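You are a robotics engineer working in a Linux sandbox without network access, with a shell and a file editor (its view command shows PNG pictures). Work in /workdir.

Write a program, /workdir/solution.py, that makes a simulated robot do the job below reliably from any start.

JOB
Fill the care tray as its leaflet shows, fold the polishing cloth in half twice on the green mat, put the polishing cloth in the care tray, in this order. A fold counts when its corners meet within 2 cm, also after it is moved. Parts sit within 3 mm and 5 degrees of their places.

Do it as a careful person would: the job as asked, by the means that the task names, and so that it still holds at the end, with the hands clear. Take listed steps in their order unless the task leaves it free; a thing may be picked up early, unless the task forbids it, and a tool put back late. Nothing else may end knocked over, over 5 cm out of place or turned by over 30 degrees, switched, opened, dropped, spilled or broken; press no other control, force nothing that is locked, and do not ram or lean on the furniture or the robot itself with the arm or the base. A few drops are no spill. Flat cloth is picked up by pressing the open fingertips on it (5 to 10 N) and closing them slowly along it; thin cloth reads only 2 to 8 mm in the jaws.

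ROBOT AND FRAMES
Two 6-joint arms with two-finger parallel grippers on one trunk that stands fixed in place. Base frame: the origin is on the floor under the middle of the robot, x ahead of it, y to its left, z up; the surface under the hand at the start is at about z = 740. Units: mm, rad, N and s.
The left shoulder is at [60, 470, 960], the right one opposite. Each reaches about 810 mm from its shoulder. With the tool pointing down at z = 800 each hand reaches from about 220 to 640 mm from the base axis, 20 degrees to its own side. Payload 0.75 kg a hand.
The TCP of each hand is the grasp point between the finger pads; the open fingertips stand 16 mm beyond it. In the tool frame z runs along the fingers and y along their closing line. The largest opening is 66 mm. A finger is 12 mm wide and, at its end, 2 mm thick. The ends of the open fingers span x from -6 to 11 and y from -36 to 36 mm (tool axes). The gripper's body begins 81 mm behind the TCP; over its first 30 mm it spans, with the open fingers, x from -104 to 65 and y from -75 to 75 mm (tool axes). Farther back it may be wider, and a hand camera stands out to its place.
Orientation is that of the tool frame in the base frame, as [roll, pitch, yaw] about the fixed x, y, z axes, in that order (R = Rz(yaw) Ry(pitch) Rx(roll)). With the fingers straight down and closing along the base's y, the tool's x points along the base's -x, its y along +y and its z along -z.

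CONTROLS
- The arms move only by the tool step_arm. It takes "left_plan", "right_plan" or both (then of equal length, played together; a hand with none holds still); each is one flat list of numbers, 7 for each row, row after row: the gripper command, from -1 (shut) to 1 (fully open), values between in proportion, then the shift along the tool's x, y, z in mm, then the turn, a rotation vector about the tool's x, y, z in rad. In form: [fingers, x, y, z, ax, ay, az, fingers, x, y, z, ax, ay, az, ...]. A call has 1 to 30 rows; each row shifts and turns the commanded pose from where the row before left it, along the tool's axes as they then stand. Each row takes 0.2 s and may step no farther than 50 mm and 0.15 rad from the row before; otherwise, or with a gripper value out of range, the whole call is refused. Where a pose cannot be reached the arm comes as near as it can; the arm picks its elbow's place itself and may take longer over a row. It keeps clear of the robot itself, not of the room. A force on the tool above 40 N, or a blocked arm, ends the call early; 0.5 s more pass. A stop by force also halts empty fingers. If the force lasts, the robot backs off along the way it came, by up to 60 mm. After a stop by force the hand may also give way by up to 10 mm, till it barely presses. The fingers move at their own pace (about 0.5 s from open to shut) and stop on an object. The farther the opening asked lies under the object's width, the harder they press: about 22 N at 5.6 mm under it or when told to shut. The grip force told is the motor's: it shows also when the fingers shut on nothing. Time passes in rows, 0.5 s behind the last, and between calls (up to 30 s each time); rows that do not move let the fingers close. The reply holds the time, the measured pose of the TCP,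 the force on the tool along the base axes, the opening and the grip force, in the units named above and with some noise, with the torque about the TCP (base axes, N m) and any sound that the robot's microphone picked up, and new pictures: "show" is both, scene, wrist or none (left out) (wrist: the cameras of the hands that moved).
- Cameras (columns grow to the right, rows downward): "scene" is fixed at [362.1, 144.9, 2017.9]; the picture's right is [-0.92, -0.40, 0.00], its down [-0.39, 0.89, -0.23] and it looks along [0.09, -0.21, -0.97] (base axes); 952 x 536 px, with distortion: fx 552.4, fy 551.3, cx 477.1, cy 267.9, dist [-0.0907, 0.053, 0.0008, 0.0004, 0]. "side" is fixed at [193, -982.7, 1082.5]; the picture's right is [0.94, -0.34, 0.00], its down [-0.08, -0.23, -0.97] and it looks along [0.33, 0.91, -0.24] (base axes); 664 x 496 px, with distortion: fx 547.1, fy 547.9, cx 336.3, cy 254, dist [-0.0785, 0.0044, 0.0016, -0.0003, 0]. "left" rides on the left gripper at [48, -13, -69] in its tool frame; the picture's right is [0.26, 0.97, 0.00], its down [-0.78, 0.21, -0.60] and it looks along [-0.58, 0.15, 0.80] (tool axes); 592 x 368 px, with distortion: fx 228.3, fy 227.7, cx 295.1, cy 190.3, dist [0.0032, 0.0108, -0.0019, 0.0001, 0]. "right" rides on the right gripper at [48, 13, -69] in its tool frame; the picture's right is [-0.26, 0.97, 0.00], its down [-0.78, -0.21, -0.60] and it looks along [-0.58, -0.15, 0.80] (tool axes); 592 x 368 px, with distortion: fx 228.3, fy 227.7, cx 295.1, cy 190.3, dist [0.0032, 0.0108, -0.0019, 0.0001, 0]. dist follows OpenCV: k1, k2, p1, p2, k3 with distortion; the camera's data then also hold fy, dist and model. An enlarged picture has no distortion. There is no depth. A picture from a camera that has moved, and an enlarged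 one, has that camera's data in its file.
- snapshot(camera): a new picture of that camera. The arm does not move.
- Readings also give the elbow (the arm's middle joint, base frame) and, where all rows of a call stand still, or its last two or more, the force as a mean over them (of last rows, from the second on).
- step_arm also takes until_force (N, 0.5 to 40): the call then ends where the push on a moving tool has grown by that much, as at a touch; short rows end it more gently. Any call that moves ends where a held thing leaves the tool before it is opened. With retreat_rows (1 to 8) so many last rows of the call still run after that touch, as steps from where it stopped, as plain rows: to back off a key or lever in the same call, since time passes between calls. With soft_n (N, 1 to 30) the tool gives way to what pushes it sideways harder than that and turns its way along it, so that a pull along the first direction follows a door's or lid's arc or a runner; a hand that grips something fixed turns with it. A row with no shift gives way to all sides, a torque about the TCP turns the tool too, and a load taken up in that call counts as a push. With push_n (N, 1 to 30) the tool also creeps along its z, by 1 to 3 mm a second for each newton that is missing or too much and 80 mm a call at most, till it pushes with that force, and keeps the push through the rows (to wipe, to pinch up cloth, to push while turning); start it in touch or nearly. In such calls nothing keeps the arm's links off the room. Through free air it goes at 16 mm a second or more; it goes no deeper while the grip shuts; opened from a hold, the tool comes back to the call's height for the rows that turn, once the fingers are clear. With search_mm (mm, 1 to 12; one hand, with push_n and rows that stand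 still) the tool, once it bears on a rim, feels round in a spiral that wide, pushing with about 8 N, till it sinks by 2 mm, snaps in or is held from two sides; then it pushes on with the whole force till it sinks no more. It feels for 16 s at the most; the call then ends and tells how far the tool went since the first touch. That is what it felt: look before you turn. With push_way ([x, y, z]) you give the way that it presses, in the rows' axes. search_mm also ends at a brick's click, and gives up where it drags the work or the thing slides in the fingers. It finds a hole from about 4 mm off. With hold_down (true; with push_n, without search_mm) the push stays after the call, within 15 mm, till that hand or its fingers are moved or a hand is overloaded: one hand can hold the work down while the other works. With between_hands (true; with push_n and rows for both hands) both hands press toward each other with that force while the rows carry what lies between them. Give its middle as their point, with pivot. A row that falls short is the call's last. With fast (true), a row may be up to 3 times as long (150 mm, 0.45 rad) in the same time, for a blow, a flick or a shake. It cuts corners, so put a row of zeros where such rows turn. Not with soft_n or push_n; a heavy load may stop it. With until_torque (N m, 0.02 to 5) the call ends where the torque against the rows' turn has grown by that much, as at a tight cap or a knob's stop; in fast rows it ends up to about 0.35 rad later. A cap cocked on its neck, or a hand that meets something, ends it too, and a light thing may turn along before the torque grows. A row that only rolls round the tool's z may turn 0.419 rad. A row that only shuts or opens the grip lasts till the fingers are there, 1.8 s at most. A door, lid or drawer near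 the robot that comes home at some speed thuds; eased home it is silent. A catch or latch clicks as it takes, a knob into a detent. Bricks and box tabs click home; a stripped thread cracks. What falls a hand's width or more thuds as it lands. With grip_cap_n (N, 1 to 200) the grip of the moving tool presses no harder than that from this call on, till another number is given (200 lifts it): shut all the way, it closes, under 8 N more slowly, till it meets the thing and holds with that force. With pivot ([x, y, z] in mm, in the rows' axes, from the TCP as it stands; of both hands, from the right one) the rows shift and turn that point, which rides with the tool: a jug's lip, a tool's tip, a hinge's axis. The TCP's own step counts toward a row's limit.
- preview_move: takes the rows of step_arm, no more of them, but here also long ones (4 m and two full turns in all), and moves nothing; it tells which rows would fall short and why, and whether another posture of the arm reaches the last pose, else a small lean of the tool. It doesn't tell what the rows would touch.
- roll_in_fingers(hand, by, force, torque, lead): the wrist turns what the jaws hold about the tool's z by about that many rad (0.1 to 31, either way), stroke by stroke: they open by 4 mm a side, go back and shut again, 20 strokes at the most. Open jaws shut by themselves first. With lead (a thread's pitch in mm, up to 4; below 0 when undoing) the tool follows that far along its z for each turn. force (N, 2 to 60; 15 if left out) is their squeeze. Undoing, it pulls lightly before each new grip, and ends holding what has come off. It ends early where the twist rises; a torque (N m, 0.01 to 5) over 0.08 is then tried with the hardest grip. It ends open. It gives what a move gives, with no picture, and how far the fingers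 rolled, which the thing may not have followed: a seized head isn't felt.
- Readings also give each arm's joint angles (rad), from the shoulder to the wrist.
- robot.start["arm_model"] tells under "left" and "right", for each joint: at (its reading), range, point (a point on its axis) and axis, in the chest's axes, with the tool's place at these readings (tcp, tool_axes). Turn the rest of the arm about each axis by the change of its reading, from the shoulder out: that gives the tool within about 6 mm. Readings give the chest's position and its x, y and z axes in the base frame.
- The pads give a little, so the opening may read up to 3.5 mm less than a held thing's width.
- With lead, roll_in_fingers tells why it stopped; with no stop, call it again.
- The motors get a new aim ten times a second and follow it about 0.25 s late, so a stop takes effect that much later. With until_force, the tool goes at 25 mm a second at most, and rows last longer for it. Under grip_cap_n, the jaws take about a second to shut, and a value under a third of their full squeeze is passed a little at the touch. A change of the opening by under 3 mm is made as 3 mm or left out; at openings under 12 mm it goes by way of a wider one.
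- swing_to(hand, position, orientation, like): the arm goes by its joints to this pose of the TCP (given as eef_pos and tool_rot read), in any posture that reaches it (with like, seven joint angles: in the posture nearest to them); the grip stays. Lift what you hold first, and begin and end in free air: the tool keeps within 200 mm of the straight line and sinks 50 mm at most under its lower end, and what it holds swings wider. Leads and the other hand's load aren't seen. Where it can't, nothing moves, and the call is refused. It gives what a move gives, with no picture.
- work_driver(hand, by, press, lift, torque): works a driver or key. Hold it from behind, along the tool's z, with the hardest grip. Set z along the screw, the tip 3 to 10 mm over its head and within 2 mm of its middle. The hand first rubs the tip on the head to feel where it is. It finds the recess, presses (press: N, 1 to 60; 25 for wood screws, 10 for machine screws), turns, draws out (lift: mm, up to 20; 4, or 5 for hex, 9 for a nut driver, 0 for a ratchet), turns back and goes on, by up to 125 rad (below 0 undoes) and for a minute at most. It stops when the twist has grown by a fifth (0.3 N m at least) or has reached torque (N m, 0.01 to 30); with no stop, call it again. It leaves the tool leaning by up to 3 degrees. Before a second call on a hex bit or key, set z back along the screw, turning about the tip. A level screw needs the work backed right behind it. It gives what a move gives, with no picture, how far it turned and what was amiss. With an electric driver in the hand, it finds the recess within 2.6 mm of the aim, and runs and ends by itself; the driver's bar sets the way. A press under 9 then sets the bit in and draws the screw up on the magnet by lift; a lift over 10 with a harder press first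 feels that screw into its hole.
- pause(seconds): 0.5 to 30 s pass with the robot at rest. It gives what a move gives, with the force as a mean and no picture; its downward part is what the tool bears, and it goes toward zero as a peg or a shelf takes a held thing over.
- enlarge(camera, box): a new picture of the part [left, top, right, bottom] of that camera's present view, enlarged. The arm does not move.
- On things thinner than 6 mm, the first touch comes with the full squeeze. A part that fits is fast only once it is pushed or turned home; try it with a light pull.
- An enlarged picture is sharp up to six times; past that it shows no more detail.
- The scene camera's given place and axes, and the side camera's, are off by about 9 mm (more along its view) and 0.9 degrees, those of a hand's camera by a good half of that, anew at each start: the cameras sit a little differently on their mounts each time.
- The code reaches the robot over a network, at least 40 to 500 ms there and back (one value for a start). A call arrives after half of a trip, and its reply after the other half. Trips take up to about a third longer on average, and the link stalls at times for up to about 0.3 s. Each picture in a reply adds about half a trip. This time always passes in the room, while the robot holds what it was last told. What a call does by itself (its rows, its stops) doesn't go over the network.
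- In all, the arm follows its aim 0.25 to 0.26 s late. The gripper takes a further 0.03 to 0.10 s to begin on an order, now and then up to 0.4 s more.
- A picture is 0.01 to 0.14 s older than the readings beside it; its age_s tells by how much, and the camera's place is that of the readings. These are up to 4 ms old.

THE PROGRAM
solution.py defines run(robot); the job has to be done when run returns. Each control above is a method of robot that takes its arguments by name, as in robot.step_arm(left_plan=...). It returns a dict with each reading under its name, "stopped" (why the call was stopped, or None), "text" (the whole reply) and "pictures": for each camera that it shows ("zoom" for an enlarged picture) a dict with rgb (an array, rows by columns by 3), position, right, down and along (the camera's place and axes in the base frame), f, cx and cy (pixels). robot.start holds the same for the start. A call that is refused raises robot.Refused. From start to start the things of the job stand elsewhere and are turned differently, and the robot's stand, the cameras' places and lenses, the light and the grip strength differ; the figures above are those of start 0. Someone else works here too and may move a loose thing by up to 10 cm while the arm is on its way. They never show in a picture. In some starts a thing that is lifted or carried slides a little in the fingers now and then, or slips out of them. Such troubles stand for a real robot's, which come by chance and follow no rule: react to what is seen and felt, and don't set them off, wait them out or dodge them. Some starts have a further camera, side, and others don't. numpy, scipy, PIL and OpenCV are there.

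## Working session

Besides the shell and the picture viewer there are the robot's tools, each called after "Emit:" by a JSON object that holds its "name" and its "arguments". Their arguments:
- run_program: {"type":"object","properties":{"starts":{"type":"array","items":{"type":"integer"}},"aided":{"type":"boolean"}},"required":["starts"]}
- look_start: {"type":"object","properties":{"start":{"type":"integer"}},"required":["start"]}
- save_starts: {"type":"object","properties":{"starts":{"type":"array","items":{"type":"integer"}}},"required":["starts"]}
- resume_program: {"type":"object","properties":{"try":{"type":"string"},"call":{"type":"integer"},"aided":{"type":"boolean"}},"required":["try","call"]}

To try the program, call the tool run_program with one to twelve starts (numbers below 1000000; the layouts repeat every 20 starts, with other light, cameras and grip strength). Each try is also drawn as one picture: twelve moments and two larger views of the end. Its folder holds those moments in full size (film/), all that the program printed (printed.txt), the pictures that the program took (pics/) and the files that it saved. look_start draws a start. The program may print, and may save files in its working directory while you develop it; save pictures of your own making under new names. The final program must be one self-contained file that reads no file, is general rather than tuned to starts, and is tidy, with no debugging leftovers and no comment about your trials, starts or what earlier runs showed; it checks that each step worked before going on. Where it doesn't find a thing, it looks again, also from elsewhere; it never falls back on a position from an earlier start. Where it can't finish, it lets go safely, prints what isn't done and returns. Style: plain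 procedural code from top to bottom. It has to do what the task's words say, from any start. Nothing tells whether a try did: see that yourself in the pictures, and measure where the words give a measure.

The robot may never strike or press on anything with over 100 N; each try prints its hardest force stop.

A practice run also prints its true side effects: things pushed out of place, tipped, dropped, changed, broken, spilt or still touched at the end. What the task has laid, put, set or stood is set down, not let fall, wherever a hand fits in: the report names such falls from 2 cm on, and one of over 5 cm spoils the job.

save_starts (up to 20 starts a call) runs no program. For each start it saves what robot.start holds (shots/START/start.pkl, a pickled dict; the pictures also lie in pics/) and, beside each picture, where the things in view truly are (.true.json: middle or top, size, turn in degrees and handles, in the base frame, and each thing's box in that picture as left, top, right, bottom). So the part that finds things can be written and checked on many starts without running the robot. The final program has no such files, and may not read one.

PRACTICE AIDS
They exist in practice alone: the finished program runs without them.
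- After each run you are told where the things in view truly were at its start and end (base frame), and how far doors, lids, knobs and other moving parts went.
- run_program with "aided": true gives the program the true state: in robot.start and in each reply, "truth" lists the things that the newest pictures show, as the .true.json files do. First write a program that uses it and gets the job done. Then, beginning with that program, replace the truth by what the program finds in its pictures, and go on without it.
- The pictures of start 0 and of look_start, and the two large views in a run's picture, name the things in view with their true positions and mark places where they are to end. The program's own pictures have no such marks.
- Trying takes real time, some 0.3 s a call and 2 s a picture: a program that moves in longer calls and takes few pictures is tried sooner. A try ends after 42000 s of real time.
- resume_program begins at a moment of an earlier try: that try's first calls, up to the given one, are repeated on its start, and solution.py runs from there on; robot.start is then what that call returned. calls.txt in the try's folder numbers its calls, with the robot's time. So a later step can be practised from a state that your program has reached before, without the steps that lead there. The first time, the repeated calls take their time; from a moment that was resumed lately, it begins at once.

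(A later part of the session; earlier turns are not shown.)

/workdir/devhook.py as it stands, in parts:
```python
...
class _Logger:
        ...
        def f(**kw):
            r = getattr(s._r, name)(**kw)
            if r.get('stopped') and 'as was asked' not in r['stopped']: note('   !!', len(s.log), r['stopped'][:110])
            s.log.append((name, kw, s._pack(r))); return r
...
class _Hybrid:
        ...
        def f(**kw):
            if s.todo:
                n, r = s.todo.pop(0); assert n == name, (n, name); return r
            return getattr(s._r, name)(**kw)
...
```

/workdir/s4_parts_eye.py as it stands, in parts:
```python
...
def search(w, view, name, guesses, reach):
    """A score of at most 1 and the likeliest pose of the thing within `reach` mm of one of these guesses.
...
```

View /workdir/v/a.png

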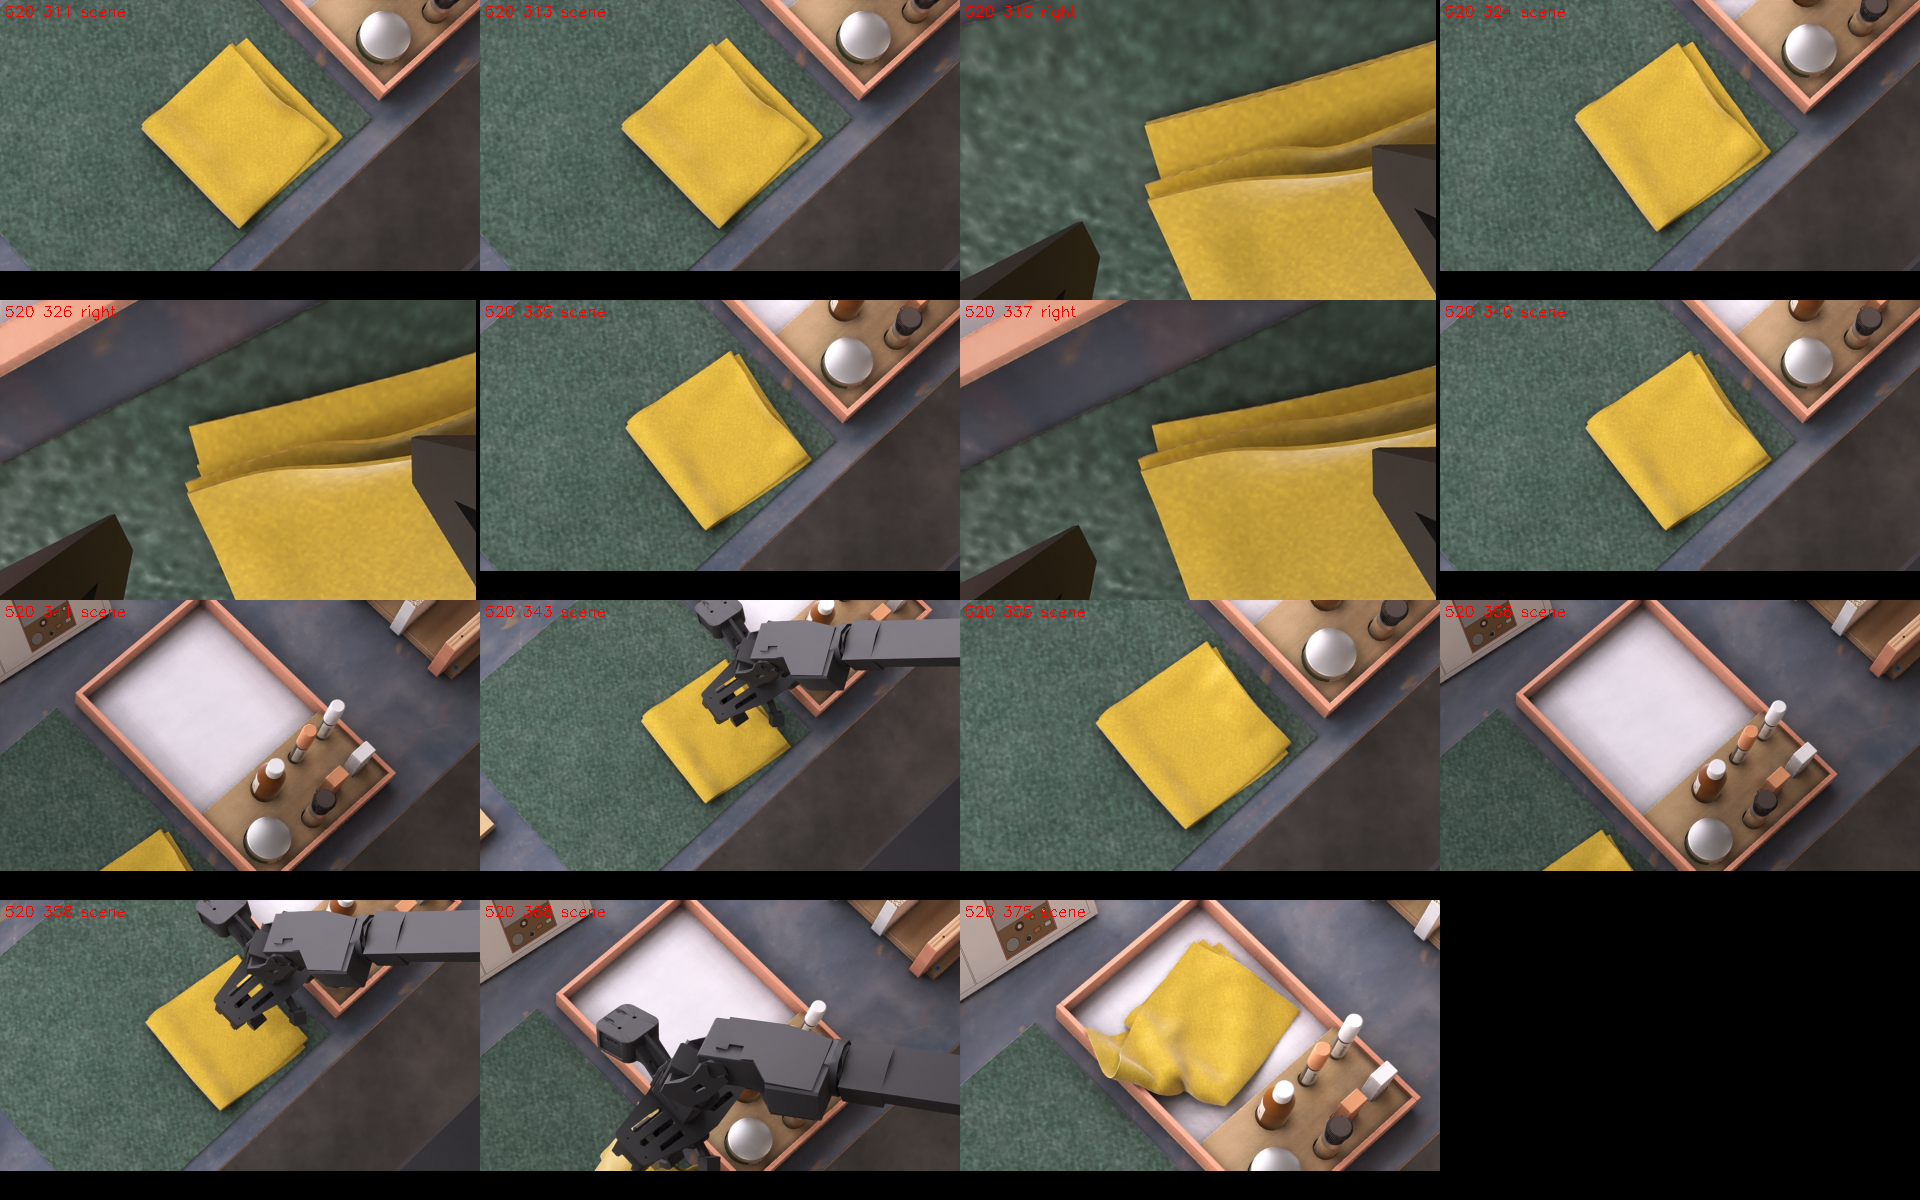

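```bash
cd /workdir; cat > d98.py <<'EOF'
import glob,re,sys
for d in sorted(sum([glob.glob(f'runs/{r}_start*') for r in sys.argv[1:]],[])):
    try: t=open(d+'/notes.txt').read()
    except: continue
    if 'carry:' not in t or 'fold 2:' not in t: continue
    b=t[t.rindex('fold 2:'):]; h=re.search(r'fold 2: (\w).*tilt (\S+) pull (\d+)',b); p=re.search(r'pulled.*\nFOLD1 gaps (\d+)',b); f=re.search(r'FOLD2 worst (\d+).*NL (\[.*?\]) FL (\[.*?\])',b)
    ar=re.findall(r'cloth (\[\[.*\]\]) area (\d+)',b)[-1]; c=eval(ar[0]); import numpy as np; c=np.array(c); sides=np.linalg.norm(c-np.roll(c,1,0),axis=1).round().astype(int)
    s=b[b.rindex('carry:'):]; g=lambda tag:re.findall(r'-?\d+\.?\d*',re.search(tag+r'(.*)',s)[1]); bay=re.search(r'BAY worst (\d+)',s)
    try: print(d[5:8],d[-3:],h[1],'t',h[2],'p',h[3],p and p[1],'|',f[1],f[2].replace(' ',''),f[3].replace(' ',''),'| x',b.count('carry:'),'pin',g('jog')[2],'>',g('swept')[1],'l',g('lifted')[0],'bay',bay[1],ar[1],sides.max())
    except Exception as e: pass
EOF
python3 d98.py 096 097 098 104 108 109 116; grep checkpoint runs/116_start516/notes.txt | tail -4; grep checkpoint runs/116_start518/notes.txt | tail -4; grep checkpoint runs/116_start520/notes.txt | tail -4
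```

```text
096 400 r t 0 p 0 None | 24 [1,18,8] [1,4,6] | x 1 pin 39.5 > 39.6 l 7.6 bay 14 205 143
096 401 l t 18 p 90 2 | 14 [-4,7,9] [-4,2,6] | x 1 pin 42.1 > 32.7 l 3.8 bay 9 206 144
096 402 l t 6 p 90 2 | 14 [-1,10,8] [0,7,5] | x 1 pin 39.9 > 38.6 l 3.9 bay 12 207 143
096 403 l t 0 p 60 2 | 15 [-5,8,9] [-4,4,3] | x 1 pin 39.4 > 35.4 l 4.0 bay 9 205 145
096 404 l t 6 p 90 3 | 14 [-6,7,7] [-7,3,5] | x 1 pin 38.4 > 39.8 l 4.1 bay 11 206 145
096 405 l t 18 p 30 6 | 11 [0,6,8] [0,1,4] | x 1 pin 39.9 > 32.5 l 4.0 bay 14 209 144
096 406 l t 6 p 90 14 | 28 [-21,9,12] [-15,-10,7] | x 1 pin 36.2 > 41.3 l 3.9 bay 20 207 154
096 408 l t 0 p 30 2 | 17 [-5,9,10] [-3,3,6] | x 1 pin 36.2 > 34.8 l 7.5 bay 11 206 145
096 409 l t 6 p 90 2 | 16 [-7,6,11] [-6,2,6] | x 1 pin 40.1 > 39. l 4.3 bay 13 205 142
096 410 l t 0 p 60 9 | 26 [-14,15,7] [-7,-1,7] | x 1 pin 40.2 > 35.9 l 3.8 bay 22 202 145
097 402 l t 6 p 90 2 | 14 [-4,7,9] [-1,4,6] | x 1 pin 39.2 > 39.9 l 3.7 bay 9 208 144
097 407 l t 6 p 30 3 | 17 [-6,13,5] [-6,10,3] | x 1 pin 38.9 > 38.7 l 4.1 bay 20 211 147
098 412 l t 6 p 90 6 | 13 [-4,8,5] [-6,-3,2] | x 1 pin 37.9 > 38.4 l 4.0 bay 10 204 142
098 413 l t 12 p 90 20 | 32 [-20,15,4] [-11,-2,6] | x 1 pin 32.1 > 34.8 l 6.3 bay 27 200 144
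098 414 l t 0 p 60 12 | 42 [2,28,7] [-5,4,10] | x 1 pin 38.3 > 38.3 l 3.9 bay 25 215 147
098 415 l t 6 p 60 2 | 13 [-3,9,8] [-4,5,3] | x 1 pin 39. > 36.6 l 4.3 bay 9 207 144
098 416 l t 6 p 90 2 | 16 [-3,10,9] [-1,5,4] | x 1 pin 37.8 > 35.4 l 3.8 bay 12 208 142
098 417 l t 6 p 90 3 | 14 [-6,8,7] [-3,4,4] | x 1 pin 36. > 39.7 l 3.7 bay 7 205 144
098 418 l t 6 p 90 2 | 14 [-7,5,9] [-5,-1,5] | x 1 pin 37.4 > 38.5 l 7.2 bay 12 204 143
098 419 l t 6 p 90 2 | 12 [-3,7,7] [-3,2,3] | x 1 pin 38.7 > 36.5 l 5.9 bay 12 203 143
098 420 r t 0 p 0 None | 16 [-3,10,10] [0,5,7] | x 1 pin 40.1 > 40.2 l 4.0 bay 14 205 144
098 421 l t 18 p 90 2 | 17 [2,12,8] [2,9,4] | x 1 pin 40.5 > 34.8 l 3.6 bay 16 209 143
098 425 l t 18 p 30 3 | 9 [2,5,5] [1,0,2] | x 1 pin 37.4 > 34.5 l 4.8 bay 13 207 144
098 430 l t 0 p 60 2 | 14 [-6,8,6] [-6,5,4] | x 1 pin 36.6 > 40.3 l 3.7 bay 9 207 143
104 461 l t 18 p 90 8 | 19 [-12,4,10] [-4,-12,10] | x 1 pin 36.7 > 34.5 l 3.5 bay 15 208 144
104 462 l t 6 p 90 2 | 16 [-4,9,8] [-2,5,5] | x 1 pin 38.3 > 38.3 l 7.2 bay 10 201 141
104 463 l t 0 p 60 13 | 21 [-9,11,6] [-3,-1,7] | x 1 pin 39. > 39.6 l 3.8 bay 11 207 145
104 464 l t 24 p 30 3 | 13 [-6,2,9] [-5,-5,3] | x 1 pin 40. > 36.2 l 4.0 bay 7 205 143
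104 466 l t 6 p 90 3 | 14 [-2,9,8] [1,5,5] | x 1 pin 37.5 > 37.4 l 3.6 bay 11 208 142
104 468 l t 0 p 30 6 | 30 [-8,21,6] [-8,4,5] | x 1 pin 37. > 39.9 l 3.6 bay 9 207 144
104 469 l t 6 p 90 1 | 15 [-8,4,8] [-7,-1,4] | x 2 pin 40.7 > 36.8 l 5.2 bay 11 205 144
104 470 l t 0 p 60 31 | 36 [-14,25,4] [-18,5,4] | x 1 pin 38.1 > 37.3 l 4.0 bay 17 204 144
104 473 l t 12 p 90 2 | 12 [-6,4,8] [-6,-2,4] | x 2 pin 38.7 > 36.4 l 4.0 bay 7 203 143
104 474 l t 0 p 60 2 | 15 [-6,7,8] [-4,2,4] | x 1 pin 38.2 > 38.2 l 3.8 bay 9 205 143
108 501 l t 24 p 90 1 | 10 [-3,4,6] [-3,-2,4] | x 1 pin 40.9 > 35.2 l 6.5 bay 9 207 142
108 503 l t 0 p 60 5 | 37 [-12,26,12] [-3,9,10] | x 1 pin 38.9 > 38.3 l 3.6 bay 13 207 144
108 505 l t 18 p 30 2 | 10 [-4,7,6] [-3,2,4] | x 1 pin 41.2 > 37.4 l 4.0 bay 12 207 144
108 507 l t 6 p 30 3 | 12 [-6,6,7] [-3,1,3] | x 1 pin 39.1 > 36.9 l 3.4 bay 10 206 146
108 509 l t 12 p 90 2 | 14 [-1,6,10] [0,1,5] | x 1 pin 39.2 > 37.8 l 7.4 bay 12 206 144
109 413 l t 12 p 90 2 | 12 [-5,2,6] [-3,-3,2] | x 1 pin 36.5 > 32.1 l 3.6 bay 9 207 144
109 463 l t 12 p 0 None | 17 [-9,6,11] [-6,0,4] | x 1 pin 42.3 > 33.3 l 6.7 bay 9 207 143
109 503 l t 12 p 0 None | 11 [-5,1,8] [-3,-3,4] | x 1 pin 37. > 36.5 l 6.5 bay 9 204 145
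109 507 l t 18 p 0 None | 42 [-32,11,21] [-19,-16,9] | x 1 pin 39.9 > 33.4 l 3.6 bay 22 206 152
109 509 l t 12 p 60 28 | 25 [-3,15,17] [-3,1,3] | x 1 pin 37.3 > 40.3 l 3.8 bay 16 204 142
116 512 l t 6 p 90 2 | 14 [-8,5,7] [-6,0,3] | x 1 pin 38.1 > 39.7 l 4.0 bay 8 206 144
116 513 l t 12 p 90 2 | 15 [-8,3,8] [-6,-2,4] | x 1 pin 38.6 > 35.7 l 4.5 bay 10 206 145
116 514 l t 0 p 60 2 | 16 [-7,10,9] [-6,6,4] | x 1 pin 37.6 > 40. l 3.5 bay 11 206 145
116 515 l t 6 p 60 2 | 17 [-4,10,10] [-4,5,4] | x 1 pin 38. > 37.2 l 7.0 bay 9 206 144
116 516 l t 6 p 90 29 | 24 [-2,16,15] [-5,1,3] | x 1 pin 36.7 > 34.1 l 3.7 bay 16 205 143
116 517 l t 6 p 90 3 | 15 [-5,9,8] [-5,5,6] | x 1 pin 37.4 > 37.6 l 4.2 bay 9 207 143
116 518 l t 6 p 90 30 | 23 [-1,15,15] [-6,0,3] | x 1 pin 38.9 > 39.4 l 3.9 bay 14 208 143
116 519 l t 6 p 90 3 | 14 [-6,6,11] [-6,0,4] | x 1 pin 37.3 > 34.5 l 8.4 bay 11 204 143
116 520 r t 0 p 0 None | 23 [6,20,7] [6,16,4] | x 2 pin 40.4 > 27.6 l 3.5 bay 190 242 170
116 521 l t 18 p 90 5 | 13 [-1,8,6] [-4,-3,3] | x 1 pin 37.7 > 37.3 l 5.9 bay 14 201 143
116 523 l t 0 p 60 2 | 17 [-4,10,11] [-2,6,5] | x 1 pin 40.3 > 36.5 l 4.0 bay 8 205 145
116 527 l t 6 p 30 6 | 13 [-4,7,7] [-7,-1,4] | x 1 pin 35.4 > 37.5 l 3.9 bay 14 206 143
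checkpoint step10 after call 287
checkpoint step11 after call 313
checkpoint step12 after call 327
checkpoint step13 after call 350
checkpoint step10 after call 306
checkpoint step11 after call 335
checkpoint step12 after call 350
checkpoint step13 after call 378
checkpoint step10 after call 287
checkpoint step11 after call 311
checkpoint step12 after call 337
checkpoint step13 after call 375
```

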